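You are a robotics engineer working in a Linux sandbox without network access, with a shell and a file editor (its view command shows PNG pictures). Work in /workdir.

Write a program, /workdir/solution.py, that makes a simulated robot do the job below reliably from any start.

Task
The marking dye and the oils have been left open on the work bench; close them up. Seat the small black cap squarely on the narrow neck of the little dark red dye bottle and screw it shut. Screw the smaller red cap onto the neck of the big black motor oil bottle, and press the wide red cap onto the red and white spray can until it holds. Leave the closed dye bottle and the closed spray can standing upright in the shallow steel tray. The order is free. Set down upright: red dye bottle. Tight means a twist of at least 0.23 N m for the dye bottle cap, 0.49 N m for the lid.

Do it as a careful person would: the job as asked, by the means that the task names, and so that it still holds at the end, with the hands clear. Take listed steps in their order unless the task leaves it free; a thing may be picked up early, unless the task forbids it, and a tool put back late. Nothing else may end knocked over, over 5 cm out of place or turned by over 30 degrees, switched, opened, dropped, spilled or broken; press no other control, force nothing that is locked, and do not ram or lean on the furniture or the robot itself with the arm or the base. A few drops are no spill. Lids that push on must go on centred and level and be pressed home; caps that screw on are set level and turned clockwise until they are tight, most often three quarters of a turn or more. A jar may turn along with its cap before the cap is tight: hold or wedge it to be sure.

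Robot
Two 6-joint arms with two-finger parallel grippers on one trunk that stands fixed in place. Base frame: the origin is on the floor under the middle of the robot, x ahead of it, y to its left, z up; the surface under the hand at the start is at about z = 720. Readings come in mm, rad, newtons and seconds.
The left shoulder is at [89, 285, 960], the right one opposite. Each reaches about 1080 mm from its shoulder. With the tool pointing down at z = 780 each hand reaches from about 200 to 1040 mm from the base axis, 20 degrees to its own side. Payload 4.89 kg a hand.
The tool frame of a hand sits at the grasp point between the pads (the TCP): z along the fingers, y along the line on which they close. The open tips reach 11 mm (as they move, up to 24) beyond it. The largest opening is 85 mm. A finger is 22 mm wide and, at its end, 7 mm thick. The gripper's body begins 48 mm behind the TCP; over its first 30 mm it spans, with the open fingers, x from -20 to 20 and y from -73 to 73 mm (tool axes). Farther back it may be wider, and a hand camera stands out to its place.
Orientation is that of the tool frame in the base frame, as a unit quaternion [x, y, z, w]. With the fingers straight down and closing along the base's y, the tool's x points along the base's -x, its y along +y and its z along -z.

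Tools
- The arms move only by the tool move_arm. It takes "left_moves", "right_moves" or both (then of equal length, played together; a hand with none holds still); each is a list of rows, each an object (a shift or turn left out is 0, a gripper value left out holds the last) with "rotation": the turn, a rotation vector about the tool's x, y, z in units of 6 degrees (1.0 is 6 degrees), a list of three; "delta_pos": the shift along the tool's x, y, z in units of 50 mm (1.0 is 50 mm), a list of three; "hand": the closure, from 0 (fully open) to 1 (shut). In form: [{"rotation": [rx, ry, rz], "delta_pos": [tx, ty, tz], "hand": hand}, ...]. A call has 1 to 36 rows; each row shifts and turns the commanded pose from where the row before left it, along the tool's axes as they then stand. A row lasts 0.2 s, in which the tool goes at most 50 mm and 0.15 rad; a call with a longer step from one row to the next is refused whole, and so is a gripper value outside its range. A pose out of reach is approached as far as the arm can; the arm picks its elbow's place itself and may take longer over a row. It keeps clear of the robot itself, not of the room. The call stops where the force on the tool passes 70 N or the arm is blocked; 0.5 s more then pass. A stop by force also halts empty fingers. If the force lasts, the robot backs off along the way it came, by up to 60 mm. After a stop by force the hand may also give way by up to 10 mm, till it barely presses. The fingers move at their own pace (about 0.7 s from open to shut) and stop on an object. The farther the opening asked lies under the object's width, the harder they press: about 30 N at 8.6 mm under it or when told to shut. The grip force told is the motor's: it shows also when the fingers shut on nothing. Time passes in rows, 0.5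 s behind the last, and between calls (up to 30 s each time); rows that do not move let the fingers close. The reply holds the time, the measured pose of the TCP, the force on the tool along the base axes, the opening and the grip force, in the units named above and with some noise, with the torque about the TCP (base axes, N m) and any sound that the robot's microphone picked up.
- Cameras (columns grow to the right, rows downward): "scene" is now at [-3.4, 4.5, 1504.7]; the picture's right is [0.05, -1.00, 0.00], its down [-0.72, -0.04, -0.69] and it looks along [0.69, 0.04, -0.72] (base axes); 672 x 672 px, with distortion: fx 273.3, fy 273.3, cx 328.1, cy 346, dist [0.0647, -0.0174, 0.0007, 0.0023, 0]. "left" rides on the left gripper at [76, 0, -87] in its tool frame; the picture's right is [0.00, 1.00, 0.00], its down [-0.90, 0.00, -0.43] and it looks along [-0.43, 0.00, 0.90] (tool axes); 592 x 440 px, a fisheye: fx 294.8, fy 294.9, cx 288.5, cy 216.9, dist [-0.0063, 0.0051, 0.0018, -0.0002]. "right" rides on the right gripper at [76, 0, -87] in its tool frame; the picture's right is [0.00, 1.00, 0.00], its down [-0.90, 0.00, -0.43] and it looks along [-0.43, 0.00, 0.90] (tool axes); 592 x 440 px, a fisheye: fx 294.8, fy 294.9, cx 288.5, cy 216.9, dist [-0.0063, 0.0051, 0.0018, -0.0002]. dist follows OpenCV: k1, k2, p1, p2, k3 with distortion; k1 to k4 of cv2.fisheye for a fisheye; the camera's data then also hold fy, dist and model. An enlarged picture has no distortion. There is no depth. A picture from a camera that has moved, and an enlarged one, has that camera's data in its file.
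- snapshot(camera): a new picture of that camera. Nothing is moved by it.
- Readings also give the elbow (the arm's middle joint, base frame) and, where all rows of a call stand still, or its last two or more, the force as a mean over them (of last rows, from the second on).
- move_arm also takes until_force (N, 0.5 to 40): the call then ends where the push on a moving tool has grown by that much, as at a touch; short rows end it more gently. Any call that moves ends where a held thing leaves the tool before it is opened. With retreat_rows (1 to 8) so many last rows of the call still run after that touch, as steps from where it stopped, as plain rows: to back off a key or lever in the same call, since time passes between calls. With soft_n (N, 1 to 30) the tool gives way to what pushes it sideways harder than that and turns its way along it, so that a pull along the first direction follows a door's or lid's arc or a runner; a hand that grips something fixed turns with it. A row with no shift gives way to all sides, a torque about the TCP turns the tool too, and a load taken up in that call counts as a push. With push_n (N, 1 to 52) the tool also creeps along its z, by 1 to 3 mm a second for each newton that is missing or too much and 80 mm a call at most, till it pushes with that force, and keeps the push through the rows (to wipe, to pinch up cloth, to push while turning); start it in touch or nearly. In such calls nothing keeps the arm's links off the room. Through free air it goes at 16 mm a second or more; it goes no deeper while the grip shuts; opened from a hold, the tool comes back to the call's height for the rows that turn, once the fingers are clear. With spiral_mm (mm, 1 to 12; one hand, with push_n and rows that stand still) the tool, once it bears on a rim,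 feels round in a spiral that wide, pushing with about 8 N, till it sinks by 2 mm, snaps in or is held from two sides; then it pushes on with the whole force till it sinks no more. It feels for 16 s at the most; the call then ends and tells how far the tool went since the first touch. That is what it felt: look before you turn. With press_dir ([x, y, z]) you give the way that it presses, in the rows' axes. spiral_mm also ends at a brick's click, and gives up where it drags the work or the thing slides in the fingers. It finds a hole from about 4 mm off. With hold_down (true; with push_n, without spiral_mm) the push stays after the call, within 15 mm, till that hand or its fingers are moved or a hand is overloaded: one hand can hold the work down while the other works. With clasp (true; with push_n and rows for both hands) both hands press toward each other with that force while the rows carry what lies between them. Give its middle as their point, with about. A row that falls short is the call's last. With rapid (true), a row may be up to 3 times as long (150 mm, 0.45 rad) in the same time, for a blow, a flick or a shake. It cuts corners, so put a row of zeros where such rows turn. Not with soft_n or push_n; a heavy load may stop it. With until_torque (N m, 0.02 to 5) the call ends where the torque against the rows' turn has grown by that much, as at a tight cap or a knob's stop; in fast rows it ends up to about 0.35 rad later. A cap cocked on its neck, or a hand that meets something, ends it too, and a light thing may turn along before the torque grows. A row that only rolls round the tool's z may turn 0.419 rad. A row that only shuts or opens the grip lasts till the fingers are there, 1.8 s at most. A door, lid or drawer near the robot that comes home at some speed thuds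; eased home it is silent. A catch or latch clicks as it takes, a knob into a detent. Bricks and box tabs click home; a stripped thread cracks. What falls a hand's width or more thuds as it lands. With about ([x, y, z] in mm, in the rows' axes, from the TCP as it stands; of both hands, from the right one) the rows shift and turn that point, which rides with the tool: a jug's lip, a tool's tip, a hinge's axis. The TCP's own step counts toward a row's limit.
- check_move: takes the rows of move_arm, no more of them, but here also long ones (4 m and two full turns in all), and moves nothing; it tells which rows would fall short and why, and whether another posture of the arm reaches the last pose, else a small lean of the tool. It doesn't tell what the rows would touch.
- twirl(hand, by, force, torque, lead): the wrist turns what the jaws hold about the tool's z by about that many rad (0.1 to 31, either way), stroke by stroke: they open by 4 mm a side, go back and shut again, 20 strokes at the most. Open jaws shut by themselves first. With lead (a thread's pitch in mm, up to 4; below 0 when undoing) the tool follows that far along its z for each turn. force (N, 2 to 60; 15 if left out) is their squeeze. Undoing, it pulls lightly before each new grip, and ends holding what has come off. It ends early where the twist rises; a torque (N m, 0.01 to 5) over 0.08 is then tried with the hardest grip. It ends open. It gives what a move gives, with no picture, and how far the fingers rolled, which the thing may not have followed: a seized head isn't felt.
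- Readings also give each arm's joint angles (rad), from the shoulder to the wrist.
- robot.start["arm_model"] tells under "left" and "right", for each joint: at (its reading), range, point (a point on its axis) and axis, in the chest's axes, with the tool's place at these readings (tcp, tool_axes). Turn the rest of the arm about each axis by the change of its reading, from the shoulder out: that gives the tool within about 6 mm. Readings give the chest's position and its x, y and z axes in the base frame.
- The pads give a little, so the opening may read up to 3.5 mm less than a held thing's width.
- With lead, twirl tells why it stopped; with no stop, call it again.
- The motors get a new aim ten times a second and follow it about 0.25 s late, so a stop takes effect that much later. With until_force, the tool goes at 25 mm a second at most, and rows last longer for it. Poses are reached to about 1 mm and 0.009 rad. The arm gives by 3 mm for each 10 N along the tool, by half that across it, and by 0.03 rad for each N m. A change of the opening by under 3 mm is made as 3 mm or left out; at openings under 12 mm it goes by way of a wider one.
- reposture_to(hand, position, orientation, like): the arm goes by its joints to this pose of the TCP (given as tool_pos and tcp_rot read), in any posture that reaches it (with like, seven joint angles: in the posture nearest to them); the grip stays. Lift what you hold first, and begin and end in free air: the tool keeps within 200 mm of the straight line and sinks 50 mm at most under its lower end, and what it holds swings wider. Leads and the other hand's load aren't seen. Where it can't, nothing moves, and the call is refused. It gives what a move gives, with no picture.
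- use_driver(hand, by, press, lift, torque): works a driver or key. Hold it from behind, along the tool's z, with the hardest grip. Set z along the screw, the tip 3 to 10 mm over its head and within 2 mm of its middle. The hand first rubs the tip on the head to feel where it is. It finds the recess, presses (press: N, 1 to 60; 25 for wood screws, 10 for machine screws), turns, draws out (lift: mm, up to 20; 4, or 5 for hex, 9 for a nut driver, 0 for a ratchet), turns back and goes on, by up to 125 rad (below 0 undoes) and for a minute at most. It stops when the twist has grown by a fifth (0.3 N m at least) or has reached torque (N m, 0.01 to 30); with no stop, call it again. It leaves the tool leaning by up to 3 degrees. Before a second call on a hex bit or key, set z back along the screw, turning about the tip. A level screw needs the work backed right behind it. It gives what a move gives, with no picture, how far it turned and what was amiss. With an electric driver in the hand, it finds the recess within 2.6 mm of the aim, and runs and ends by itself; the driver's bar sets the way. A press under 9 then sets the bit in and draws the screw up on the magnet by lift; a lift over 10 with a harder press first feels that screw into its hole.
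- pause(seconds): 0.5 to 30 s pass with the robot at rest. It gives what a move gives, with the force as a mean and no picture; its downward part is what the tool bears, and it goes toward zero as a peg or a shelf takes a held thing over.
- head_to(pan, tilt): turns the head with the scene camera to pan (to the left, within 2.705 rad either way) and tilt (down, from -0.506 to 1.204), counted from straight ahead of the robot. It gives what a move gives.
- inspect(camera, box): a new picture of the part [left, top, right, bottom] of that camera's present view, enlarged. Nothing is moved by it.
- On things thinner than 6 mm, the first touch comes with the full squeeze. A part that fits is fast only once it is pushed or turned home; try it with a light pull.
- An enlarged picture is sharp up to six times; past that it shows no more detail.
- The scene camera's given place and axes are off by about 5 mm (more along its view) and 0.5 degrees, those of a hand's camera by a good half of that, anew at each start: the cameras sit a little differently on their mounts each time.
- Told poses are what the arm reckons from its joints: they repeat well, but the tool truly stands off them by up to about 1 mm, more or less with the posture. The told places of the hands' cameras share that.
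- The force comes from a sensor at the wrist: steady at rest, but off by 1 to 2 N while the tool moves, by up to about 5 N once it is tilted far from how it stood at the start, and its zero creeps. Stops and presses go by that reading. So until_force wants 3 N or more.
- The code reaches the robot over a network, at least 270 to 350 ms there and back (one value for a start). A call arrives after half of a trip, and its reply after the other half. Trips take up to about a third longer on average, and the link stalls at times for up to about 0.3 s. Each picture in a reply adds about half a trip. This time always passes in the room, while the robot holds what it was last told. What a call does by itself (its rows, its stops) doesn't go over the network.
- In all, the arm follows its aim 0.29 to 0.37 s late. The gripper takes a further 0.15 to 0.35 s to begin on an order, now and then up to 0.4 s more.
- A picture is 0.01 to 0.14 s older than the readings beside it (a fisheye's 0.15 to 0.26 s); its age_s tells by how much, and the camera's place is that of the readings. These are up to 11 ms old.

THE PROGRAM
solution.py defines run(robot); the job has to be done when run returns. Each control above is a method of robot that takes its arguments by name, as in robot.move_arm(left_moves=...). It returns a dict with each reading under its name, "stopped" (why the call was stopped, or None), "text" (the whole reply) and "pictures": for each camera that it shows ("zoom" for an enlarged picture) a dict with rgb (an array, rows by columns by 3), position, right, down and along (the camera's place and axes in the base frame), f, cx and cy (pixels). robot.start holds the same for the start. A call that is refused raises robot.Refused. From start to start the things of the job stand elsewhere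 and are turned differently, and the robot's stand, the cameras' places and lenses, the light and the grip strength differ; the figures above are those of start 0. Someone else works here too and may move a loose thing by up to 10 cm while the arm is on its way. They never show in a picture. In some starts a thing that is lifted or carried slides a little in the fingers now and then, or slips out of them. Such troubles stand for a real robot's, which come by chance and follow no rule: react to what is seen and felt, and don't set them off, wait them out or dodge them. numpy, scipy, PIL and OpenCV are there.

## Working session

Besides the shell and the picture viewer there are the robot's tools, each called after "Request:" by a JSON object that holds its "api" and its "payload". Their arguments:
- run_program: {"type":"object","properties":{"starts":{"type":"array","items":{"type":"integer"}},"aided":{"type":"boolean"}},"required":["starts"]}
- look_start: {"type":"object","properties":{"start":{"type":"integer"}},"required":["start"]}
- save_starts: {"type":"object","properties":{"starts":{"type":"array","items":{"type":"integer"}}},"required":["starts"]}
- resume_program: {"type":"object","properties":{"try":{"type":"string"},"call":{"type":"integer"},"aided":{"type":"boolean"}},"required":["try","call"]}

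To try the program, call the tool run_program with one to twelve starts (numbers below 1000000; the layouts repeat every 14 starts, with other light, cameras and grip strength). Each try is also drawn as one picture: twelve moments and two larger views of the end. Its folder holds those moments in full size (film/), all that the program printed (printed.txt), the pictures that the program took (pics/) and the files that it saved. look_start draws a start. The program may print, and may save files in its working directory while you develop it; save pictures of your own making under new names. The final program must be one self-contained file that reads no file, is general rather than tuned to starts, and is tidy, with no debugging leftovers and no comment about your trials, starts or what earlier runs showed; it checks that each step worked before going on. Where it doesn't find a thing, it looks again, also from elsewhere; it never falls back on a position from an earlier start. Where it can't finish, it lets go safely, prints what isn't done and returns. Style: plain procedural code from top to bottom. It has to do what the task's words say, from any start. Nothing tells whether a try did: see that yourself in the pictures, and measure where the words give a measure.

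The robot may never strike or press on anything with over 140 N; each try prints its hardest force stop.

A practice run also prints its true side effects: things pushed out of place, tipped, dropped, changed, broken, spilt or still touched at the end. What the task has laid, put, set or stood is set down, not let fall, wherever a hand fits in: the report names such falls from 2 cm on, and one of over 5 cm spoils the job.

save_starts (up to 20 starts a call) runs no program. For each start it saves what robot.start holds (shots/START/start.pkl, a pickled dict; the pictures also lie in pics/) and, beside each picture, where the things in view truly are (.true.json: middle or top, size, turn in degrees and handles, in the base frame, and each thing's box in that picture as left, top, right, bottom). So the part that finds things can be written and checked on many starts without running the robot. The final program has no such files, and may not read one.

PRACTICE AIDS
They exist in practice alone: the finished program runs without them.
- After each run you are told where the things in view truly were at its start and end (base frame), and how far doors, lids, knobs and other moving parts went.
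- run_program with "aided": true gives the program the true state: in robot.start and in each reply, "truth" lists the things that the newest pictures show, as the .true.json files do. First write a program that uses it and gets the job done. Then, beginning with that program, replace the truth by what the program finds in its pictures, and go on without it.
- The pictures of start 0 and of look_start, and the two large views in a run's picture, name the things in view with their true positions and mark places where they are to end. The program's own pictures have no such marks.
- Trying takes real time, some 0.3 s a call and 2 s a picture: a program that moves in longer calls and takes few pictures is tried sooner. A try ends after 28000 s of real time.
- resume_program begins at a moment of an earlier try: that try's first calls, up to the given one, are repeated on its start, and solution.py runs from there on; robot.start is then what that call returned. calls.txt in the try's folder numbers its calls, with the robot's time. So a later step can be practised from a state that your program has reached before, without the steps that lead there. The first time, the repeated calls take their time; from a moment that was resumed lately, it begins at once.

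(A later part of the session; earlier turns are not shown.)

```bash
cd /workdir && cat src/a_head.py src/b_arm.py src/c_move.py
```

```text
"""Cap the dye bottle, the motor oil bottle and the spray can; stand the dye bottle and the can in the tray.

Lengths are in mm and angles in degrees, in the base frame. A hand's pose is (x, y, z, yaw, tilt): at
yaw 0 and tilt 0 the fingers point down with the camera on the robot's side, and a positive tilt swings
the fingers toward the camera's side. A thing's place is (x, y, yaw) on the bench. Heights of things count
from the bench.
"""
import cv2
import numpy as np
from scipy import spatial
from scipy.spatial.transform import Rotation

BENCH = 720.0
UP = np.array([0.0, 0.0, 1.0])
SIDE = {'left': 1.0, 'right': -1.0}
OTHER = {'left': 'right', 'right': 'left'}
PARKED = {'left': (420.0, 440.0, 1230.0, 0.0, 0.0), 'right': (480.0, -380.0, 1150.0, 0.0, 0.0)}
CAMERA_ON_TOOL = np.array([76.0, 0.0, -87.0])
CAMERA_AXES = np.array([[0.0, 1.0, 0.0], [-0.902, 0.0, -0.431], [-0.431, 0.0, 0.902]])
YAWS = np.arange(-260.0, 261.0, 10.0)
ROOMY, NARROW = 25.0, 3.0  # gaps to other things: ample, and the least that will do
LIFT = 120.0               # clears the clutter even if the carried thing slides down in the fingers
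TRAY_FLOOR = 4.0
THREAD_PITCH = 3.5

WIDTH = {'dye cap': 28, 'oil cap': 40, 'can cap': 66, 'dye': 56, 'oil': 58, 'can': 66}
HEIGHT = {'dye cap': 14, 'oil cap': 22, 'can cap': 46, 'dye': 139, 'oil': 223, 'can': 162}
TIP_HEIGHT = {'dye cap': 1.0, 'oil cap': 3.0, 'can cap': 16.0}  # of the fingertips, over a gripped cap's rim
SEATED = {'dye': 132.0, 'oil': 207.5, 'can': 131.0}             # of the rim of a cap that is set on
TIGHT = {'dye': 0.23, 'oil': 0.49}                              # N m
# Where to take a body: heights and tilts to steady it; pairs of height and tilt to carry it and to stand it up.
HOLDS = {'dye': ((70, 88), (-70, 70, 80, 90)), 'oil': ((90, 120, 145), (-80, -65, -50, 50, 65, 80))}
CARRIES = {'dye': ((74, -45), (86, -60)), 'can': ((108, -60), (112, -70))}
RIGHTINGS = {'dye': ((74, -45), (86, -60), (74, 45), (74, 60), (80, 75), (86, 83)),
             'can': ((108, -60), (112, -70), (100, 62), (100, 75), (100, 90))}

# The room that each thing takes, with its cap on, as upright prisms: (height, half length, half width, corner).
BULK = {
    'dye cap': [(14, 14, 14, 14)], 'oil cap': [(22, 20, 20, 20)], 'can cap': [(46, 33, 33, 33)],
    'dye': [(108, 28, 28, 28), (121, 21, 21, 21), (147, 14, 14, 14)],
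    'can': [(176, 33, 33, 33)],
    'oil': [(175, 58.5, 29, 14), (195, 45, 26, 16), (232, 20, 20, 20)],
    'tray': [(22, 110, 70, 6)],
    'fallen dye': [(56, 73, 28, 4)], 'fallen can': [(66, 88, 33, 4)],
}

# How things look, in level sections: (height, radius) or (height, half length, half width, corner), and for a
# fallen thing in upright ones: (distance from its middle, radius, height of its axis).
# body: sections that span the outline; rims: further edges; paint: (colour, slope of the surface, section);
# rings: (height, least radius, greatest radius) of the circles that show from straight above;
# period: the turn after which a thing that is not round looks the same again.
DYE_LOOK = {'body': [(0, 25), (3, 27.5), (102, 28), (133, 12.5)], 'rings': (102, 26, 30),
            'paint': [('maroon', 40, (109, 24)), ('maroon', 0, (50, 28))]}
OIL_BODY = [(0, 53, 22, 14), (152, 57, 25, 16), (174, 47, 24, 16)]
LOOKS = {
    'dye cap': {'body': [(0, 14), (14, 14)], 'rings': (14, 12, 15),
                'paint': [('black', 90, (14, 9)), ('bench', 90, (7, 24))]},
    'oil cap': {'body': [(0, 19.5), (21, 18.7)], 'rings': (21, 15, 20.5),
                'paint': [('red', 90, (22, 15)), ('bench', 90, (11, 32))]},
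    'can cap': {'body': [(0, 33), (44, 31)], 'rings': (44, 27, 33),
                'paint': [('red', 90, (46, 27)), ('reddish', 0, (25, 30))]},
    'dye': DYE_LOOK,
    'closed dye': DYE_LOOK,
    'can': {'body': [(0, 32), (118, 32.5), (135, 28)], 'rims': [(151, 15), (161, 8)], 'rings': (151, 6, 18),
            'paint': [('steel', 70, (142, 18)), ('neutral', 0, (85, 30)), ('reddish', 0, (6, 31))]},
    'closed can': {'body': [(130, 33), (174, 31.3)], 'rings': (174, 27, 33.5),
                   'paint': [('red', 90, (176, 27)), ('reddish', 0, (150, 30)), ('neutral', 0, (85, 30))]},
    'oil': {'body': OIL_BODY, 'rims': [(219, 15.8)], 'rings': (219, 14, 18), 'period': 180,
            'paint': [('black', 45, (166, 49, 22, 16)), ('black', 0, (135, 57, 25, 16))]},
    'closed oil': {'body': OIL_BODY, 'rims': [(226, 18.7)], 'rings': (226, 15, 20.5), 'period': 180,
                   'paint': [('black', 0, (135, 57, 25, 16)), ('red', 90, (227, 15))]},
    'tray': {'body': [(0, 106, 66, 6), (22, 109, 69, 6)], 'rims': [(22, 109, 69, 6)], 'period': 180,
             'paint': [('steel', 90, (4, 80, 40, 6))]},
    'fallen dye': {'body': [(-73, 25, 28), (-70, 27.5, 28), (29, 28, 28), (60, 12.5, 28)], 'period': 360,
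                   'paint': [('maroon', 0, (-55, 28, 28)), ('maroon', 0, (22, 28, 28)), ('black', 0, (66, 13, 28))]},
    'fallen can': {'body': [(-88, 32, 33), (42, 33, 33), (86, 31.3, 33)], 'period': 360,
                   'paint': [('reddish', 0, (-78, 32, 33)), ('neutral', 0, (36, 32, 33)), ('red', 0, (52, 32, 33))]},
}

state = {}


# ---------------------------------------------------------------- the arms and the room around them

def unit(v):
    return v / np.maximum(np.linalg.norm(v, axis=-1, keepdims=True), 1e-9)


def wrapped(angle, period=360.0):
    return (angle + period / 2) % period - period / 2


def tool_axes(poses):
    """The tool's x, y and z axes, as the columns of a matrix for each pose."""
    yaw, tilt = np.radians(poses[..., 3]), np.radians(poses[..., 4])[..., None]
    ahead = np.stack([-np.cos(yaw), -np.sin(yaw), 0 * yaw], axis=-1)
    x = ahead * np.cos(tilt) + UP * np.sin(tilt)
    z = ahead * np.sin(tilt) - UP * np.cos(tilt)
    return np.stack([x, np.cross(z, x), z], axis=-1)


def shoulder(hand):
    return np.array([60.0, 420.0 * SIDE[hand], 960.0])


def heading(hand, wrist):
    """The direction of the plane in which the arm bends, in rad."""
    reach = wrist - shoulder(hand)
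    span = np.maximum(np.hypot(reach[..., 0], reach[..., 1]), 134.0)
    return np.arctan2(reach[..., 1], reach[..., 0]) + SIDE[hand] * np.arcsin(134.0 / span)


def tip_reach(opening):
    """How far the fingertips stand beyond the TCP."""
    return float(np.interp(opening, (14, 28, 40, 50, 66, 76, 85), (24.3, 23.8, 22.6, 21.0, 17.4, 14.4, 11.0)))


def hand_balls(opening):
    """Balls (x, y, z, radius) in the tool's axes that cover the fingers, and those that cover the rest."""
    tip, half = tip_reach(opening), opening / 2
    finger = [(7, half + 4, tip - 4, 4), (7, half + 4, tip - 14, 4), (6, half + 7, tip - 26, 7),
              (10, half + 7, tip - 42, 9), (8, half + 21, tip - 54, 10), (8, half / 2 + 41, tip - 75, 10),
              (8, half / 3 + 50, tip - 97, 10)]
    fingers = [(sx * x, sy * y, z, r) for x, y, z, r in finger for sx in (-1, 1) for sy in (-1, 1)]
    body = [(x, y, -58, 10) for x in (-10, 10) for y in (-12, 12)] + [(0, y, -82, 22) for y in (-18, 18)]
    body += [(29 * np.cos(a), 29 * np.sin(a), -112, 9) for a in np.arange(8) * np.pi / 4]
    body += [(-46, y, z, 11) for y in (-9, 9) for z in (-97, -116)] + [(82, 0, -102, 20), (52, 0, -118, 11)]
    body += [(0, 0, z, 40) for z in range(-140, -290, -28)]
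    return np.array(fingers, float), np.array(body, float)


def arm_balls(hand, poses, opening):
    """Centres and radii of balls that cover hand and arm, fingers first, and whether each pose is in reach."""
    axes = tool_axes(poses)
    wrist = poses[:, :3] - 242.0 * axes[:, :, 2]
    turn = heading(hand, wrist)
    out = np.stack([np.cos(turn), np.sin(turn), 0 * turn], axis=-1)
    inward = SIDE[hand] * np.cross(out, UP)
    hinge = np.cross(axes[:, :, 2], np.cross(UP, out))
    forearm_end = wrist - 100.0 * unit(hinge) - 134.0 * inward
    line = forearm_end - shoulder(hand)
    span = np.linalg.norm(line, axis=1)
    rise = np.arctan2(line[:, 2], (line * out).sum(axis=1))
    rise += np.arccos(np.clip((425.0 ** 2 + span ** 2 - 392.0 ** 2) / (850.0 * span), -1, 1))
    elbow = shoulder(hand) + 425.0 * (out * np.cos(rise)[:, None] + UP * np.sin(rise)[:, None])
    roll = np.degrees(np.arccos(np.clip(-(axes[:, :, 0] * unit(hinge)).sum(axis=1), -1, 1)))
    in_reach = (span > 170) & (span < 806) & (np.linalg.norm(hinge, axis=1) > 0.3) & (roll < 168)
    in_reach &= np.abs(poses[:, 3] - np.degrees(turn)) < 180
    links = [(shoulder(hand) + 138 * inward, elbow + 138 * inward, 62, 9), (elbow, forearm_end, 50, 9),
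             (forearm_end - 20 * inward, forearm_end + 150 * inward, 44, 5),
             (forearm_end + 134 * inward - 20 * unit(hinge), wrist, 44, 4),
             (shoulder(hand) + 0 * inward, shoulder(hand) + 150 * inward, 66, 4)]
    balls = np.vstack(hand_balls(opening))
    centres = [poses[:, None, :3] + balls[:, :3] @ axes.transpose(0, 2, 1)]
    centres += [np.linspace(a, b, count, axis=1) for a, b, _, count in links]
    radii = np.concatenate([balls[:, 3]] + [np.full(count, r) for _, _, r, count in links])
    return np.concatenate(centres, axis=1), radii, in_reach


def in_plan(points, place):
    """The points' x and y in the axes of a thing at that place."""
    c, s = np.cos(np.radians(place[2])), np.sin(np.radians(place[2]))
    return (points[..., :2] - place[:2]) @ np.array([[c, -s], [s, c]])


def prism_distance(points, place, prism):
    height, length, width, corner = prism
    over = np.abs(in_plan(points, place)) - [length - corner, width - corner]
    beside = np.linalg.norm(np.maximum(over, 0), axis=-1) + np.minimum(over.max(axis=-1), 0) - corner
    above = points[..., 2] - BENCH - height
    return np.hypot(np.maximum(beside, 0), np.maximum(above, 0)) + np.minimum(np.maximum(beside, above), 0)


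def gap_between(centres, radii, their_centres, their_radii):
    """The gap between one arm in each of its poses and the other arm, less the margin that the robot keeps."""
    between = spatial.distance.cdist(centres.reshape(-1, 3), their_centres) - their_radii
    return 2 * ((between.min(axis=1).reshape(len(centres), -1) - radii).min(axis=1) - 12)


def clearance(hand, poses, opening, touching=(), load=(), other_pose=None):
    """The least gap at each pose between the arm, with its load, and all else; -1000 where out of reach.

    The load is a list of balls in the tool's axes. The things named in touching do not count.
    """
    poses = np.atleast_2d(np.asarray(poses, float))
    centres, radii, in_reach = arm_balls(hand, poses, opening)
    fingers, body = (len(balls) for balls in hand_balls(opening))
    x, y, z = np.moveaxis(centres, 2, 0)
    # The bench's low clutter; the hand against its own upper arm, forearm and shoulder.
    gaps = [4 * (z - radii - BENCH - np.where((x > 440) & (y < -60), 68, 38))[:, fingers:]]
    own = np.linalg.norm(centres[:, :fingers + body - 4, None] - centres[:, None, -31:-13], axis=3)
    gaps.append((own - radii[:fingers + body - 4, None] - radii[-31:-13]).min(axis=2))
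    gaps.append((np.linalg.norm(centres[:, :fingers + body] - centres[:, -1:], axis=2) - radii[:fingers + body] - 66))
    if len(load):
        load = np.asarray(load, float)
        carried = poses[:, None, :3] + load[:, :3] @ tool_axes(poses).transpose(0, 2, 1)
        centres, radii = np.concatenate([centres, carried], axis=1), np.append(radii, load[:, 3])
    x, y, z = np.moveaxis(centres, 2, 0)
    # The cage wall with its shelves and hanging tools; the robot's own plate.
    gaps += [625 - y - radii, np.maximum.reduce([720 - x, 450 - y, z - 1120]) - radii,
             np.maximum.reduce([720 - x, 385 - y, z - 960]) - radii,
             np.hypot(np.maximum(x - 162, 0), np.maximum(z - 798, 0)) - radii]
    for name, place in state['places'].items():
        if name not in touching:
            gaps += [prism_distance(centres, place, prism) - radii for prism in BULK.get(look_of(name), BULK[name])]
    other = OTHER[hand]
    other_pose = pose_of(other) if other_pose is None else other_pose
    theirs, their_radii, _ = arm_balls(other, np.array([other_pose]), reading(other, 'gripper_width'))
    gaps.append(gap_between(centres, radii, theirs[0], their_radii)[:, None])
    return np.where(in_reach, np.concatenate(gaps, axis=1).min(axis=1), -1000.0)


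# ---------------------------------------------------------------- moving

def call(control, **arguments):
    reply = getattr(state['robot'], control)(**arguments)
    if 'left_tool_pos' in reply:
        state['reply'] = reply
    return reply


def attempt(step, *arguments):
    """Do the step; return whether it worked, and say why if it did not."""
    try:
        step(*arguments)
        return True
    except (RuntimeError, state['robot'].Refused) as trouble:
        print(f'{step.__name__}: {trouble}')
        return False


def reading(hand, what):
    return np.array(state['reply'][f'{hand}_{what}'], float)


def measured_axes(hand):
    return Rotation.from_quat(reading(hand, 'tcp_rot')).as_matrix()


def pose_of(hand):
    position, axes = reading(hand, 'tool_pos'), measured_axes(hand)
    middle = np.degrees(heading(hand, position - 242.0 * axes[:, 2]))
    yaw = middle + wrapped(np.degrees(np.arctan2(-axes[0, 1], axes[1, 1])) - middle)
    return np.append(position, [yaw, np.degrees(np.arctan2(axes[2, 0], -axes[2, 2]))])


def path_through(corners, step=40.0, turn=7.5):
    """Poses along straight legs from corner to corner, one for each row, easing in and out of each leg."""
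    poses = []
    for a, b in zip(corners, corners[1:]):
        change = np.asarray(b, float) - a
        rows = max(np.linalg.norm(change[:3]) / step, np.linalg.norm(change[3:]) / turn)
        count = int(np.ceil(rows)) + (2 if rows > 0.5 else 0)
        pace = np.minimum(1.0, (np.minimum(np.arange(count), np.arange(count)[::-1]) + 1) / 3)
        poses += [a + change * done for done in np.cumsum(pace) / pace.sum()]
    return np.array(poses or [corners[-1]], float)


def rows_along(hand, poses):
    position, axes = reading(hand, 'tool_pos'), measured_axes(hand)
    rows = []
    for pose, next_axes in zip(poses, tool_axes(poses)):
        turn = Rotation.from_matrix(axes.T @ next_axes).as_rotvec(degrees=True)
        rows.append({'rotation': (turn / 6).tolist(), 'delta_pos': (axes.T @ (pose[:3] - position) / 50).tolist()})
        position, axes = pose[:3], next_axes
    return rows


def play(hand, rows, **options):
    """Play the rows; return why they were stopped, or None."""
    for first in range(0, len(rows), 36):
        reply = call('move_arm', **{f'{hand}_moves': rows[first:first + 36]}, **options)
        if 'out of reach' in reply['text']:
            raise RuntimeError(f'the {hand} hand could not get where it was sent')
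        if reply['stopped']:
            return reply['stopped']
    return None


def glide(hand, *corners, step=40.0, turn=7.5):
    """Move through free air along straight legs."""
    stopped = play(hand, rows_along(hand, path_through([pose_of(hand), *corners], step, turn)))
    if stopped:
        raise RuntimeError(f'the {hand} hand was stopped: {stopped}')


def feel(hand, goal, force, step=4.0):
    """Move slowly toward the goal; return whether something was touched on the way."""
    return play(hand, rows_along(hand, path_through([pose_of(hand), goal], step)), until_force=force) is not None


def set_opening(hand, opening):
    play(hand, [{'hand': float(np.clip(1 - opening / 85, 0, 1))}])
    return float(reading(hand, 'gripper_width'))


def holds_vessel():
    return state['held'] is not None and state['held'][1]['name'] in CARRIES


def ways_between(start, goal, level):
    """Lists of corners to try: up, across and down at several heights, then by scattered points.

    The first height clears the tallest thing, so that it does no harm if someone has moved one. A bottle or
    the can is rather carried low and round what is in the way, so that it does not fall far if it slips.
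    """
    if np.abs(goal - start)[[0, 1, 3, 4]].max() < 20:
        yield [goal]
    if holds_vessel():
        for detour in sorted(grid(240, 80), key=np.linalg.norm):
            for turn in np.array([0.0, -0.5, 0.5]) * (goal[3] - start[3]):
                yield [(start + goal) / 2 + [*detour, 0.0, turn, 0.0], goal]
    for height in (1030, 1080, 980, 1130, 1180, 920, BENCH):
        up, over = (raised(end, max(0.0, height - end[2])) for end in (start, goal))
        yield [up, over, goal]
        yield [up, np.append(over[:3], up[3:]), over, goal]
        yield [up, np.append(up[:3], over[3:]), over, goal]
        if not level:
            yield [up, np.append(up[:4], 0.0), np.append(over[:4], 0.0), over, goal]
    scatter = np.random.default_rng(0).normal(size=(120, 2, 5)) * [70, 70, 90, 25, 0 if level else 15]
    scatter[:, :, 2] = np.abs(scatter[:, :, 2])
    for first, second in scatter:
        yield [start + first, goal + second, goal]


def robot_agrees(hand, corners):
    """Whether the robot itself finds the whole way in reach and clear of its own body."""
    poses = path_through([pose_of(hand), *corners])
    poses = poses[::-1][::int(np.ceil(len(poses) / 36))][::-1]
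    return 'fall short' not in call('check_move', **{f'{hand}_moves': rows_along(hand, poses)})['text']


def route(hand, goal, start=None, touching=(), load=(), other_pose=None):
    """A way to the goal that keeps clear of everything, as (gap, corners)."""
    def gaps(poses):
        return clearance(hand, poses, float(reading(hand, 'gripper_width')), touching, load, other_pose)
    first, goal = np.asarray(pose_of(hand) if start is None else start, float), np.asarray(goal, float)
    least = min(NARROW, gaps(first)[0] - 3)
    wanted, best, refusals = gaps([first, goal]).min() - 3, (-np.inf, None), 0
    for tried, corners in enumerate(ways_between(first, goal, len(load) > 0)):
        if gaps(corners).min() > max(best[0], least):
            gap = gaps(path_through([first, *corners], 20.0, 6.0)).min()
            if gap > max(best[0], least):
                if start is None and not robot_agrees(hand, corners):
                    refusals += 1
                else:
                    best = (gap, corners)
        if refusals > 8 or best[0] >= min(wanted, 30 if tried < 12 else 12):
            break
    return best


def travel(hand, goal, load=(), step=40.0):
    _, corners = route(hand, goal, load=load)
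    if corners is None:
        raise RuntimeError(f'there is no clear way for the {hand} hand')
    glide(hand, *corners, step=step)


def park(hand):
    if np.abs(pose_of(hand) - PARKED[hand]).max() > 5:
        travel(hand, PARKED[hand])


# ---------------------------------------------------------------- choosing poses

def fan(point, tilts, offset=(0.0, 0.0, 0.0)):
    """Poses from all round and at each tilt that have the point at that offset in the tool's axes."""
    poses = np.array([[*point, yaw, tilt] for tilt in tilts for yaw in YAWS], float)
    poses[:, :3] -= tool_axes(poses) @ np.asarray(offset, float)
    return poses


def raised(poses, by):
    return poses + np.array([0.0, 0.0, by, 0.0, 0.0])


def backed(poses, by):
    return poses - by * np.concatenate([tool_axes(poses)[..., 2], 0 * poses[..., 3:]], axis=-1)


def merit(hand, stages, opening, touching=(), load=(), alone=False):
    """The least gap over the stages of each way to do a thing; more than ROOMY is no better."""
    other_pose = PARKED[OTHER[hand]] if alone else None
    gaps = [clearance(hand, poses, opening, touching, load, other_pose) for poses in stages]
    return np.minimum(ROOMY, np.min(gaps, axis=0))


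def go_to_best(hand, stages, gaps, cost=0.0, load=()):
    """Travel to the first stage of the roomiest way that the hand can get to; return that way's stages."""
    turn = np.abs(stages[0][:, 3] - pose_of(hand)[3])
    order = [k for k in np.argsort(cost + 0.02 * turn - gaps) if gaps[k] > NARROW]
    for k in order[:4] + order[4:60:7]:
        _, corners = route(hand, stages[0][k], load=load)
        if corners is not None and robot_agrees(hand, corners + [poses[k] for poses in stages[1:]]):
            step, turn = (15.0, 4.0) if holds_vessel() else (30.0, 7.5) if len(load) else (40.0, 7.5)
            glide(hand, *corners, step=step, turn=turn)
            return [poses[k] for poses in stages]
    raise RuntimeError(f'the {hand} hand has no room')


def settle(hand, pose):
    """Go the last short way to the pose and correct what is left over."""
    for _ in range(3):
        if np.linalg.norm(pose_of(hand)[:2] - pose[:2]) < 0.3 and abs(pose_of(hand)[2] - pose[2]) < 1:
            break
        glide(hand, pose, step=15.0)
```

Request:
{"api": "run_program", "payload": {"starts": [200,201,202,203,204,205,206,207,208,209,210,214]}}

```text
start 200: the program ran to its end; ended at 1175 s after 616 calls; force stops 0; side effects: none; picture: runs/040_start200/film.png
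truly, at the start (base frame, mm): marking dye bottle middle [380.0, 252.0, 789.0], turned 131.0 degrees; steel parts tray middle [863.0, 234.0, 731.0], turned 1.0 degrees; motor oil bottle middle [377.0, -145.0, 831.0], turned 96.0 degrees; penetrating oil can middle [410.0, -267.0, 801.0], turned 86.0 degrees; worn dressing stone middle [865.0, 525.0, 1059.0], turned -65.0 degrees; steel tee bracket middle [615.0, -330.0, 757.0], turned -86.0 degrees; bench scale middle [574.0, 190.0, 729.0], turned -90.0 degrees; worn dressing stone middle [880.0, 600.0, 1055.0], turned -100.0 degrees; pliers middle [616.0, -73.0, 728.0], turned 5.0 degrees; bench scale tare button middle [488.0, 135.0, 739.0], slid to -0.0 (shut 0.0, open 2.0); steel pipe foot middle [740.0, -200.0, 759.0], turned -90.0 degrees
truly, at the end (base frame, mm): marking dye bottle middle [806.0, 229.0, 793.0], turned 126.0 degrees; steel parts tray middle [863.0, 234.0, 731.0], turned 1.0 degrees; motor oil bottle middle [379.0, -144.0, 831.0], turned 96.0 degrees; penetrating oil can middle [922.0, 233.0, 805.0], turned 39.0 degrees; lid middle [379.0, -144.0, 936.0], turned 6.0 degrees; steel tee bracket middle [615.0, -330.0, 757.0], turned -86.0 degrees
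truly, parts that move: bench scale tare button slides from 0 (shut) to 2 (open) mm: -0 at the start, -0 to -0 on the way, -0 at the end; feed slide switch turns from 0 (shut) to 90 (open) degrees: 0 at the start, 0 to 0 on the way, 0 at the end
stand_in_tray: the can has slid down in the fingers

start 201: the program ran to its end; ended at 973 s after 508 calls; force stops 0; side effects: none; picture: runs/040_start201/film.png
truly, at the start (base frame, mm): marking dye bottle middle [352.0, 244.0, 789.0], turned 35.0 degrees; steel parts tray middle [847.0, 251.0, 731.0], turned -81.0 degrees; motor oil bottle middle [428.0, 49.0, 831.0], turned 75.0 degrees; penetrating oil can middle [422.0, -363.0, 801.0], turned -84.0 degrees; worn dressing stone middle [815.0, 575.0, 1059.0], turned -65.0 degrees; bench scale middle [608.0, 240.0, 729.0], turned -90.0 degrees; steel tee bracket middle [565.0, -280.0, 757.0], turned -86.0 degrees; steel pipe foot middle [690.0, -150.0, 759.0], turned -90.0 degrees; bench scale tare button middle [522.0, 185.0, 739.0], slid to -0.0 (shut 0.0, open 2.0); wire brush middle [633.0, 65.0, 740.0], turned 0.0 degrees; long tee wrench middle [803.0, 504.0, 790.0], turned -104.0 degrees; steel base plate middle [695.0, -285.0, 736.0], turned -93.0 degrees; pliers middle [650.0, -23.0, 728.0], turned 5.0 degrees; middle tee wrench middle [880.0, 494.0, 805.0], turned -52.0 degrees; lid middle [308.0, -90.0, 743.0], turned -90.0 degrees; worn dressing stone middle [830.0, 650.0, 1055.0], turned -100.0 degrees
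truly, at the end (base frame, mm): marking dye bottle middle [854.0, 194.0, 793.0], turned 35.0 degrees; steel parts tray middle [847.0, 251.0, 731.0], turned -81.0 degrees; motor oil bottle middle [428.0, 48.0, 831.0], turned 75.0 degrees; penetrating oil can middle [836.0, 313.0, 805.0], turned -15.0 degrees; steel tee bracket middle [565.0, -280.0, 757.0], turned -86.0 degrees
truly, parts that move: bench scale tare button slides from 0 (shut) to 2 (open) mm: -0 at the start, -0 to -0 on the way, -0 at the end; drive wheel turns from 0 (shut) to 360 (open) degrees: 0 at the start, 0 to 0 on the way, 0 at the end; torch trigger slides from 0 (shut) to 5 (open) mm: -0 at the start, -0 to -0 on the way, -0 at the end

start 202: the program ran to its end; ended at 961 s after 515 calls; force stops 0; side effects: none; picture: runs/040_start202/film.png
truly, at the start (base frame, mm): marking dye bottle middle [268.0, 288.0, 789.0], turned -84.0 degrees; steel parts tray middle [827.0, 184.0, 731.0], turned -86.0 degrees; motor oil bottle middle [320.0, 57.0, 831.0], turned 64.0 degrees; penetrating oil can middle [380.0, -105.0, 801.0], turned 109.0 degrees; worn dressing stone middle [815.0, 575.0, 1059.0], turned -65.0 degrees; pliers middle [572.0, -23.0, 728.0], turned 5.0 degrees; worn dressing stone middle [830.0, 650.0, 1055.0], turned -100.0 degrees; steel pipe foot middle [690.0, -150.0, 759.0], turned -90.0 degrees; wire brush middle [555.0, 65.0, 740.0], turned 0.0 degrees; steel tee bracket middle [565.0, -280.0, 757.0], turned -86.0 degrees; worn dressing stone middle [915.0, 605.0, 1057.0], turned -55.0 degrees; grease tin lid middle [815.0, 662.0, 926.0], turned -90.0 degrees; steel base plate middle [695.0, -285.0, 736.0], turned -93.0 degrees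; long tee wrench middle [803.0, 504.0, 790.0], turned -104.0 degrees; steel lug middle [810.0, -180.0, 735.0], turned -75.0 degrees; middle tee wrench middle [880.0, 494.0, 805.0], turned -52.0 degrees
truly, at the end (base frame, mm): marking dye bottle middle [823.0, 240.0, 793.0], turned -153.0 degrees; steel parts tray middle [827.0, 184.0, 731.0], turned -86.0 degrees; motor oil bottle middle [319.0, 57.0, 831.0], turned 63.0 degrees; penetrating oil can middle [830.0, 123.0, 805.0], turned 70.0 degrees; steel tee bracket middle [565.0, -280.0, 757.0], turned -86.0 degrees
truly, parts that move: bench scale tare button slides from 0 (shut) to 2 (open) mm: -0 at the start, -0 to -0 on the way, -0 at the end

start 203: the program ran to its end; ended at 961 s after 524 calls; force stops 0; side effects: none; picture: runs/040_start203/film.png
truly, at the start (base frame, mm): marking dye bottle middle [264.0, 204.0, 789.0], turned -90.0 degrees; steel parts tray middle [878.0, 250.0, 731.0], turned 92.0 degrees; motor oil bottle middle [455.0, -84.0, 831.0], turned 128.0 degrees; penetrating oil can middle [383.0, -218.0, 801.0], turned 12.0 degrees; worn dressing stone middle [865.0, 575.0, 1059.0], turned -65.0 degrees; steel tee bracket middle [615.0, -280.0, 757.0], turned -86.0 degrees; bench scale middle [648.0, 240.0, 729.0], turned -90.0 degrees; lid middle [348.0, -90.0, 743.0], turned -90.0 degrees; bench scale tare button middle [562.0, 185.0, 739.0], slid to -0.0 (shut 0.0, open 2.0); steel pipe foot middle [740.0, -150.0, 759.0], turned -90.0 degrees; worn dressing stone middle [880.0, 650.0, 1055.0], turned -100.0 degrees; steel base plate middle [745.0, -285.0, 736.0], turned -93.0 degrees; pliers middle [690.0, -23.0, 728.0], turned 5.0 degrees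; long tee wrench middle [853.0, 504.0, 790.0], turned -104.0 degrees
truly, at the end (base frame, mm): marking dye bottle middle [884.0, 193.0, 793.0], turned -92.0 degrees; steel parts tray middle [878.0, 250.0, 731.0], turned 92.0 degrees; motor oil bottle middle [456.0, -84.0, 831.0], turned 128.0 degrees; penetrating oil can middle [878.0, 313.0, 805.0], turned 112.0 degrees; lid middle [456.0, -84.0, 936.0], turned 8.0 degrees; steel tee bracket middle [615.0, -280.0, 757.0], turned -86.0 degrees
truly, parts that move: bench scale tare button slides from 0 (shut) to 2 (open) mm: -0 at the start, -0 to -0 on the way, -0 at the end

start 204: the program ran to its end; ended at 950 s after 514 calls; force stops 0; side effects: none; picture: runs/040_start204/film.png
truly, at the start (base frame, mm): marking dye bottle middle [312.0, 133.0, 789.0], turned 2.0 degrees; steel parts tray middle [831.0, 167.0, 731.0], turned -99.0 degrees; motor oil bottle middle [388.0, -51.0, 831.0], turned 26.0 degrees; penetrating oil can middle [310.0, -222.0, 801.0], turned 74.0 degrees; steel tee bracket middle [565.0, -280.0, 757.0], turned -86.0 degrees; wire brush middle [551.0, 65.0, 740.0], turned 0.0 degrees; bench scale tare button middle [440.0, 185.0, 739.0], slid to -0.0 (shut 0.0, open 2.0); bench scale middle [526.0, 240.0, 729.0], turned -90.0 degrees; steel pipe foot middle [690.0, -150.0, 759.0], turned -90.0 degrees; steel base plate middle [695.0, -285.0, 736.0], turned -93.0 degrees; pliers middle [568.0, -23.0, 728.0], turned 5.0 degrees; earth magnet middle [698.0, -426.0, 755.0], turned -115.0 degrees
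truly, at the end (base frame, mm): marking dye bottle middle [838.0, 222.0, 793.0], turned -53.0 degrees; steel parts tray middle [831.0, 167.0, 731.0], turned -99.0 degrees; motor oil bottle middle [387.0, -52.0, 831.0], turned 25.0 degrees; penetrating oil can middle [821.0, 106.0, 805.0], turned -179.0 degrees; lid middle [387.0, -52.0, 936.0], turned 9.0 degrees; steel tee bracket middle [565.0, -280.0, 757.0], turned -86.0 degrees
truly, parts that move: bench scale tare button slides from 0 (shut) to 2 (open) mm: -0 at the start, -0 to -0 on the way, -0 at the end

start 205: the program ran to its end; ended at 1000 s after 515 calls; force stops 0; side effects: none; picture: runs/040_start205/film.png
truly, at the start (base frame, mm): marking dye bottle middle [388.0, 215.0, 789.0], turned -12.0 degrees; steel parts tray middle [844.0, 160.0, 731.0], turned -94.0 degrees; motor oil bottle middle [412.0, -117.0, 831.0], turned 82.0 degrees; penetrating oil can middle [228.0, -239.0, 801.0], turned -36.0 degrees; bench scale tare button middle [503.0, 135.0, 739.0], slid to -0.0 (shut 0.0, open 2.0); bench scale middle [589.0, 190.0, 729.0], turned -90.0 degrees; wire brush middle [614.0, 15.0, 740.0], turned 0.0 degrees; steel tee bracket middle [565.0, -330.0, 757.0], turned -86.0 degrees; dye bottle cap middle [309.0, 100.0, 727.0], turned -90.0 degrees; worn dressing stone middle [815.0, 525.0, 1059.0], turned -65.0 degrees; steel pipe foot middle [690.0, -200.0, 759.0], turned -90.0 degrees; steel base plate middle [695.0, -335.0, 736.0], turned -93.0 degrees
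truly, at the end (base frame, mm): marking dye bottle middle [848.0, 239.0, 793.0], turned -44.0 degrees; steel parts tray middle [844.0, 160.0, 731.0], turned -94.0 degrees; motor oil bottle middle [412.0, -118.0, 831.0], turned 81.0 degrees; penetrating oil can middle [840.0, 103.0, 805.0], turned 14.0 degrees; lid middle [412.0, -118.0, 936.0], turned 6.0 degrees; steel tee bracket middle [565.0, -330.0, 757.0], turned -86.0 degrees; worn dressing stone middle [815.0, 525.0, 1059.0], turned -65.0 degrees
truly, parts that move: bench scale tare button slides from 0 (shut) to 2 (open) mm: -0 at the start, -0 to -0 on the way, -0 at the end

start 206: the program ran to its end; ended at 1046 s after 562 calls; force stops 0; side effects: none; picture: runs/040_start206/film.png
truly, at the start (base frame, mm): marking dye bottle middle [293.0, 159.0, 789.0], turned -167.0 degrees; steel parts tray middle [830.0, 156.0, 731.0], turned -179.0 degrees; motor oil bottle middle [349.0, -44.0, 831.0], turned 87.0 degrees; penetrating oil can middle [415.0, -371.0, 801.0], turned 88.0 degrees; bench scale tare button middle [508.0, 85.0, 739.0], slid to -0.0 (shut 0.0, open 2.0); bench scale middle [594.0, 140.0, 729.0], turned -90.0 degrees; wire brush middle [619.0, -35.0, 740.0], turned 0.0 degrees; pliers middle [636.0, -123.0, 728.0], turned 5.0 degrees; steel tee bracket middle [565.0, -380.0, 757.0], turned -86.0 degrees; dye bottle cap middle [314.0, 50.0, 727.0], turned -90.0 degrees; steel pipe foot middle [690.0, -250.0, 759.0], turned -90.0 degrees; lid middle [294.0, -190.0, 743.0], turned -90.0 degrees
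truly, at the end (base frame, mm): marking dye bottle middle [775.0, 154.0, 793.0], turned -168.0 degrees; steel parts tray middle [830.0, 156.0, 731.0], turned -179.0 degrees; motor oil bottle middle [350.0, -45.0, 831.0], turned 87.0 degrees; penetrating oil can middle [890.0, 155.0, 805.0], turned -143.0 degrees; steel tee bracket middle [565.0, -380.0, 757.0], turned -86.0 degrees; lid middle [350.0, -45.0, 936.0], turned 8.0 degrees; worn dressing stone middle [815.0, 475.0, 1059.0], turned -65.0 degrees
truly, parts that move: bench scale tare button slides from 0 (shut) to 2 (open) mm: -0 at the start, -0 to -0 on the way, -0 at the end; drive wheel turns from 0 (shut) to 360 (open) degrees: 0 at the start, 0 to 0 on the way, 0 at the end
put_cap_on: the right hand was stopped: stopped in row 16 (right hand): the held thing left the tool; the commanded pose is now the measured one

start 207: the program ran to its end; ended at 942 s after 518 calls; force stops 0; side effects: none; picture: runs/040_start207/film.png
truly, at the start (base frame, mm): marking dye bottle middle [464.0, 227.0, 789.0], turned -85.0 degrees; steel parts tray middle [968.0, 115.0, 731.0], turned 165.0 degrees; motor oil bottle middle [449.0, -20.0, 831.0], turned -80.0 degrees; penetrating oil can middle [388.0, -198.0, 801.0], turned -114.0 degrees; bench scale tare button middle [571.0, 185.0, 739.0], slid to -0.0 (shut 0.0, open 2.0); bench scale middle [657.0, 240.0, 729.0], turned -90.0 degrees; dye bottle cap middle [377.0, 150.0, 727.0], turned -90.0 degrees; lid middle [357.0, -90.0, 743.0], turned -90.0 degrees; steel tee bracket middle [715.0, -280.0, 757.0], turned -86.0 degrees
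truly, at the end (base frame, mm): marking dye bottle middle [911.0, 129.0, 793.0], turned -88.0 degrees; steel parts tray middle [968.0, 115.0, 731.0], turned 165.0 degrees; motor oil bottle middle [450.0, -21.0, 831.0], turned -81.0 degrees; penetrating oil can middle [1020.0, 97.0, 805.0], turned -76.0 degrees; lid middle [450.0, -21.0, 936.0], turned 3.0 degrees
truly, parts that move: bench scale tare button slides from 0 (shut) to 2 (open) mm: -0 at the start, -0 to -0 on the way, -0 at the end

start 208: the program ran to its end; ended at 1142 s after 600 calls; force stops 0; side effects: none; picture: runs/040_start208/film.png
truly, at the start (base frame, mm): marking dye bottle middle [318.0, 268.0, 789.0], turned 28.0 degrees; steel parts tray middle [898.0, 152.0, 731.0], turned 101.0 degrees; motor oil bottle middle [424.0, 53.0, 831.0], turned 144.0 degrees; penetrating oil can middle [413.0, -102.0, 801.0], turned -155.0 degrees; bench scale tare button middle [524.0, 231.0, 739.0], slid to -0.0 (shut 0.0, open 2.0); bench scale middle [610.0, 286.0, 729.0], turned -90.0 degrees; steel tee bracket middle [615.0, -280.0, 757.0], turned -86.0 degrees; worn dressing stone middle [865.0, 575.0, 1059.0], turned -65.0 degrees; steel pipe foot middle [740.0, -150.0, 759.0], turned -90.0 degrees; pliers middle [652.0, 23.0, 728.0], turned 5.0 degrees; dye bottle cap middle [330.0, 196.0, 727.0], turned -90.0 degrees; lid middle [310.0, -44.0, 743.0], turned -90.0 degrees
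truly, at the end (base frame, mm): marking dye bottle middle [890.0, 208.0, 793.0], turned -25.0 degrees; steel parts tray middle [898.0, 152.0, 731.0], turned 101.0 degrees; motor oil bottle middle [424.0, 55.0, 831.0], turned 144.0 degrees; penetrating oil can middle [907.0, 95.0, 805.0], turned -178.0 degrees; steel tee bracket middle [615.0, -280.0, 757.0], turned -86.0 degrees
truly, parts that move: bench scale tare button slides from 0 (shut) to 2 (open) mm: -0 at the start, -0 to -0 on the way, -0 at the end; feed slide switch turns from 0 (shut) to 90 (open) degrees: 0 at the start, 0 to 0 on the way, 0 at the end
stand_in_tray: the can has slid down in the fingers
stand_in_tray: the left hand was stopped: stopped in row 5 (left hand): the held thing left the tool; the commanded pose is now the measured one

start 209: the program ran to its end; ended at 1229 s after 713 calls; force stops 0; side effects: none; picture: runs/040_start209/film.png
truly, at the start (base frame, mm): marking dye bottle middle [263.0, 187.0, 789.0], turned -9.0 degrees; steel parts tray middle [900.0, 184.0, 731.0], turned -86.0 degrees; motor oil bottle middle [409.0, 84.0, 831.0], turned 102.0 degrees; penetrating oil can middle [466.0, -104.0, 801.0], turned -46.0 degrees; worn dressing stone middle [865.0, 525.0, 1059.0], turned -65.0 degrees; worn dressing stone middle [880.0, 600.0, 1055.0], turned -100.0 degrees; bench scale middle [610.0, 238.0, 729.0], turned -90.0 degrees; grease tin lid middle [865.0, 612.0, 926.0], turned -90.0 degrees; long tee wrench middle [853.0, 454.0, 790.0], turned -104.0 degrees; bench scale tare button middle [524.0, 183.0, 739.0], slid to -0.0 (shut 0.0, open 2.0); worn dressing stone middle [965.0, 555.0, 1057.0], turned -55.0 degrees; grease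 tin middle [865.0, 612.0, 867.0], turned -90.0 degrees; middle tee wrench middle [930.0, 444.0, 805.0], turned -52.0 degrees; pliers middle [652.0, -25.0, 728.0], turned 5.0 degrees
truly, at the end (base frame, mm): marking dye bottle middle [896.0, 248.0, 793.0], turned -87.0 degrees; steel parts tray middle [900.0, 184.0, 731.0], turned -86.0 degrees; motor oil bottle middle [409.0, 84.0, 831.0], turned 101.0 degrees; penetrating oil can middle [902.0, 132.0, 805.0], turned -70.0 degrees; steel tee bracket middle [615.0, -330.0, 757.0], turned -86.0 degrees
truly, parts that move: bench scale tare button slides from 0 (shut) to 2 (open) mm: -0 at the start, -0 to -0 on the way, -0 at the end
stand_in_tray: the left hand has no room
stand_in_tray: the can has slid down in the fingers

start 210: the program ran to its end; ended at 1157 s after 618 calls; force stops 0; side effects: none; picture: runs/040_start210/film.png
truly, at the start (base frame, mm): marking dye bottle middle [514.0, 305.0, 789.0], turned 32.0 degrees; steel parts tray middle [956.0, 210.0, 731.0], turned -88.0 degrees; motor oil bottle middle [594.0, -20.0, 831.0], turned -174.0 degrees; penetrating oil can middle [402.0, -253.0, 801.0], turned 98.0 degrees; steel tee bracket middle [715.0, -280.0, 757.0], turned -86.0 degrees; lid middle [451.0, -90.0, 743.0], turned -90.0 degrees
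truly, at the end (base frame, mm): marking dye bottle middle [962.0, 154.0, 793.0], turned 53.0 degrees; steel parts tray middle [956.0, 210.0, 731.0], turned -88.0 degrees; motor oil bottle middle [595.0, -19.0, 831.0], turned -174.0 degrees; penetrating oil can middle [947.0, 273.0, 805.0], turned -168.0 degrees; lid middle [595.0, -19.0, 936.0], turned 3.0 degrees
truly, parts that move: bench scale tare button slides from 0 (shut) to 2 (open) mm: -0 at the start, -0 to -0 on the way, -0 at the end
put_cap_on: the left hand was stopped: stopped in row 23 (left hand): the held thing left the tool; the commanded pose is now the measured one

start 214: the program ran to its end; ended at 1111 s after 573 calls; force stops 0; side effects: none; picture: runs/040_start214/film.png
truly, at the start (base frame, mm): marking dye bottle middle [380.0, 252.0, 789.0], turned 131.0 degrees; steel parts tray middle [863.0, 234.0, 731.0], turned 1.0 degrees; motor oil bottle middle [377.0, -145.0, 831.0], turned 96.0 degrees; penetrating oil can middle [410.0, -267.0, 801.0], turned 86.0 degrees; steel tee bracket middle [615.0, -330.0, 757.0], turned -86.0 degrees; steel pipe foot middle [740.0, -200.0, 759.0], turned -90.0 degrees; steel base plate middle [745.0, -335.0, 736.0], turned -93.0 degrees; pliers middle [616.0, -73.0, 728.0], turned 5.0 degrees; earth magnet middle [748.0, -476.0, 755.0], turned -115.0 degrees; bench scale tare button middle [488.0, 135.0, 739.0], slid to -0.0 (shut 0.0, open 2.0)
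truly, at the end (base frame, mm): marking dye bottle middle [810.0, 233.0, 793.0], turned 135.0 degrees; steel parts tray middle [863.0, 234.0, 731.0], turned 1.0 degrees; motor oil bottle middle [375.0, -145.0, 831.0], turned 95.0 degrees; penetrating oil can middle [925.0, 235.0, 805.0], turned 19.0 degrees; lid middle [375.0, -145.0, 936.0], turned 4.0 degrees; steel tee bracket middle [615.0, -330.0, 757.0], turned -86.0 degrees
truly, parts that move: bench scale tare button slides from 0 (shut) to 2 (open) mm: -0 at the start, -0 to -0 on the way, -0 at the end; feed slide switch turns from 0 (shut) to 90 (open) degrees: 0 at the start, 0 to 0 on the way, 0 at the end
```

```bash
cd /workdir && for d in runs/040_*; do echo "== $d"; cat $d/printed.txt; done; ls runs/040_start200 runs/040_start200/film; ls runs/040_start200/pics | tail -8; cat dev/sum.py
```

```text
== runs/040_start200
stand_in_tray: the can has slid down in the fingers
== runs/040_start201
== runs/040_start202
== runs/040_start203
== runs/040_start204
== runs/040_start205
== runs/040_start206
put_cap_on: the right hand was stopped: stopped in row 16 (right hand): the held thing left the tool; the commanded pose is now the measured one
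== runs/040_start207
== runs/040_start208
stand_in_tray: the can has slid down in the fingers
stand_in_tray: the left hand was stopped: stopped in row 5 (left hand): the held thing left the tool; the commanded pose is now the measured one
== runs/040_start209
stand_in_tray: the left hand has no room
stand_in_tray: the can has slid down in the fingers
== runs/040_start210
put_cap_on: the left hand was stopped: stopped in row 23 (left hand): the held thing left the tool; the commanded pose is now the measured one
== runs/040_start214
runs/040_start200:
calls.txt
film
film.png
pics
printed.txt
solution.py

runs/040_start200/film:
00_0s.png
01_40s.png
02_93s.png
03_124s.png
04_190s.png
05_274s.png
06_382s.png
07_533s.png
08_738s.png
09_869s.png
10_1021s.png
11_1175s.png
616_zoom.json
616_zoom.png
622_zoom.json
622_zoom.png
625_zoom.json
625_zoom.png
631_zoom.json
631_zoom.png
import sys,re,glob,numpy as np
for d in sys.argv[1:]:
    L=open(d+'/log.txt').read().splitlines(); lo={}; errs=[]; tw=[]; pulls=[]; odd=[]
    for l in L:
        w=l.split()
        if len(w)<2: continue
        if w[1] in('locate','survey','confirm','tray'):
            for n,s in re.findall(r'([a-z][a-z ]*\*?) (\d\.\d\d)',l[5+len(w[1]):]):
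                k=w[1][0]; lo[k]=min(lo.get(k,(9,'')),(float(s),n.strip()))
        if w[1]=='locate':
            m=re.search(r'err \[\s*(\S+)\s+(\S+?)\s*\]',l)
            if m: errs.append(np.hypot(float(m[1]),float(m[2])))
        if w[1]=='touch': pulls.append(w[2][0]+'%.0f'%float(l.split(']')[0].split()[-1]))
        if w[1]=='pull' and (w[2]=='True' or float(w[3])>0.9): pulls.append('(%s)'%w[3])
        if w[1]=='twist': tw.append(w[2])
        if w[1] in('FAULT','PRINT','MOVED','STOP','LEFT','SLID') or (w[1]=='==' and 'False' in l) or (w[1]=='heard' and 'snap' not in l) or (w[1]=='grip' and 'False' in l) or (w[1]=='survey' and '*' in l): odd.append(l[:150])
    seats=sum(1 for l in L if ' feel ' in l)
    print(d[5:],'t',L[-1].split()[0],'err%.1f'%max(errs,default=0),'tw',*tw,'pulls',' '.join(pulls),'low','; '.join(k+':%s %.2f'%v[::-1] for k,v in lo.items()))
    for l in odd: print('    ',l)
```

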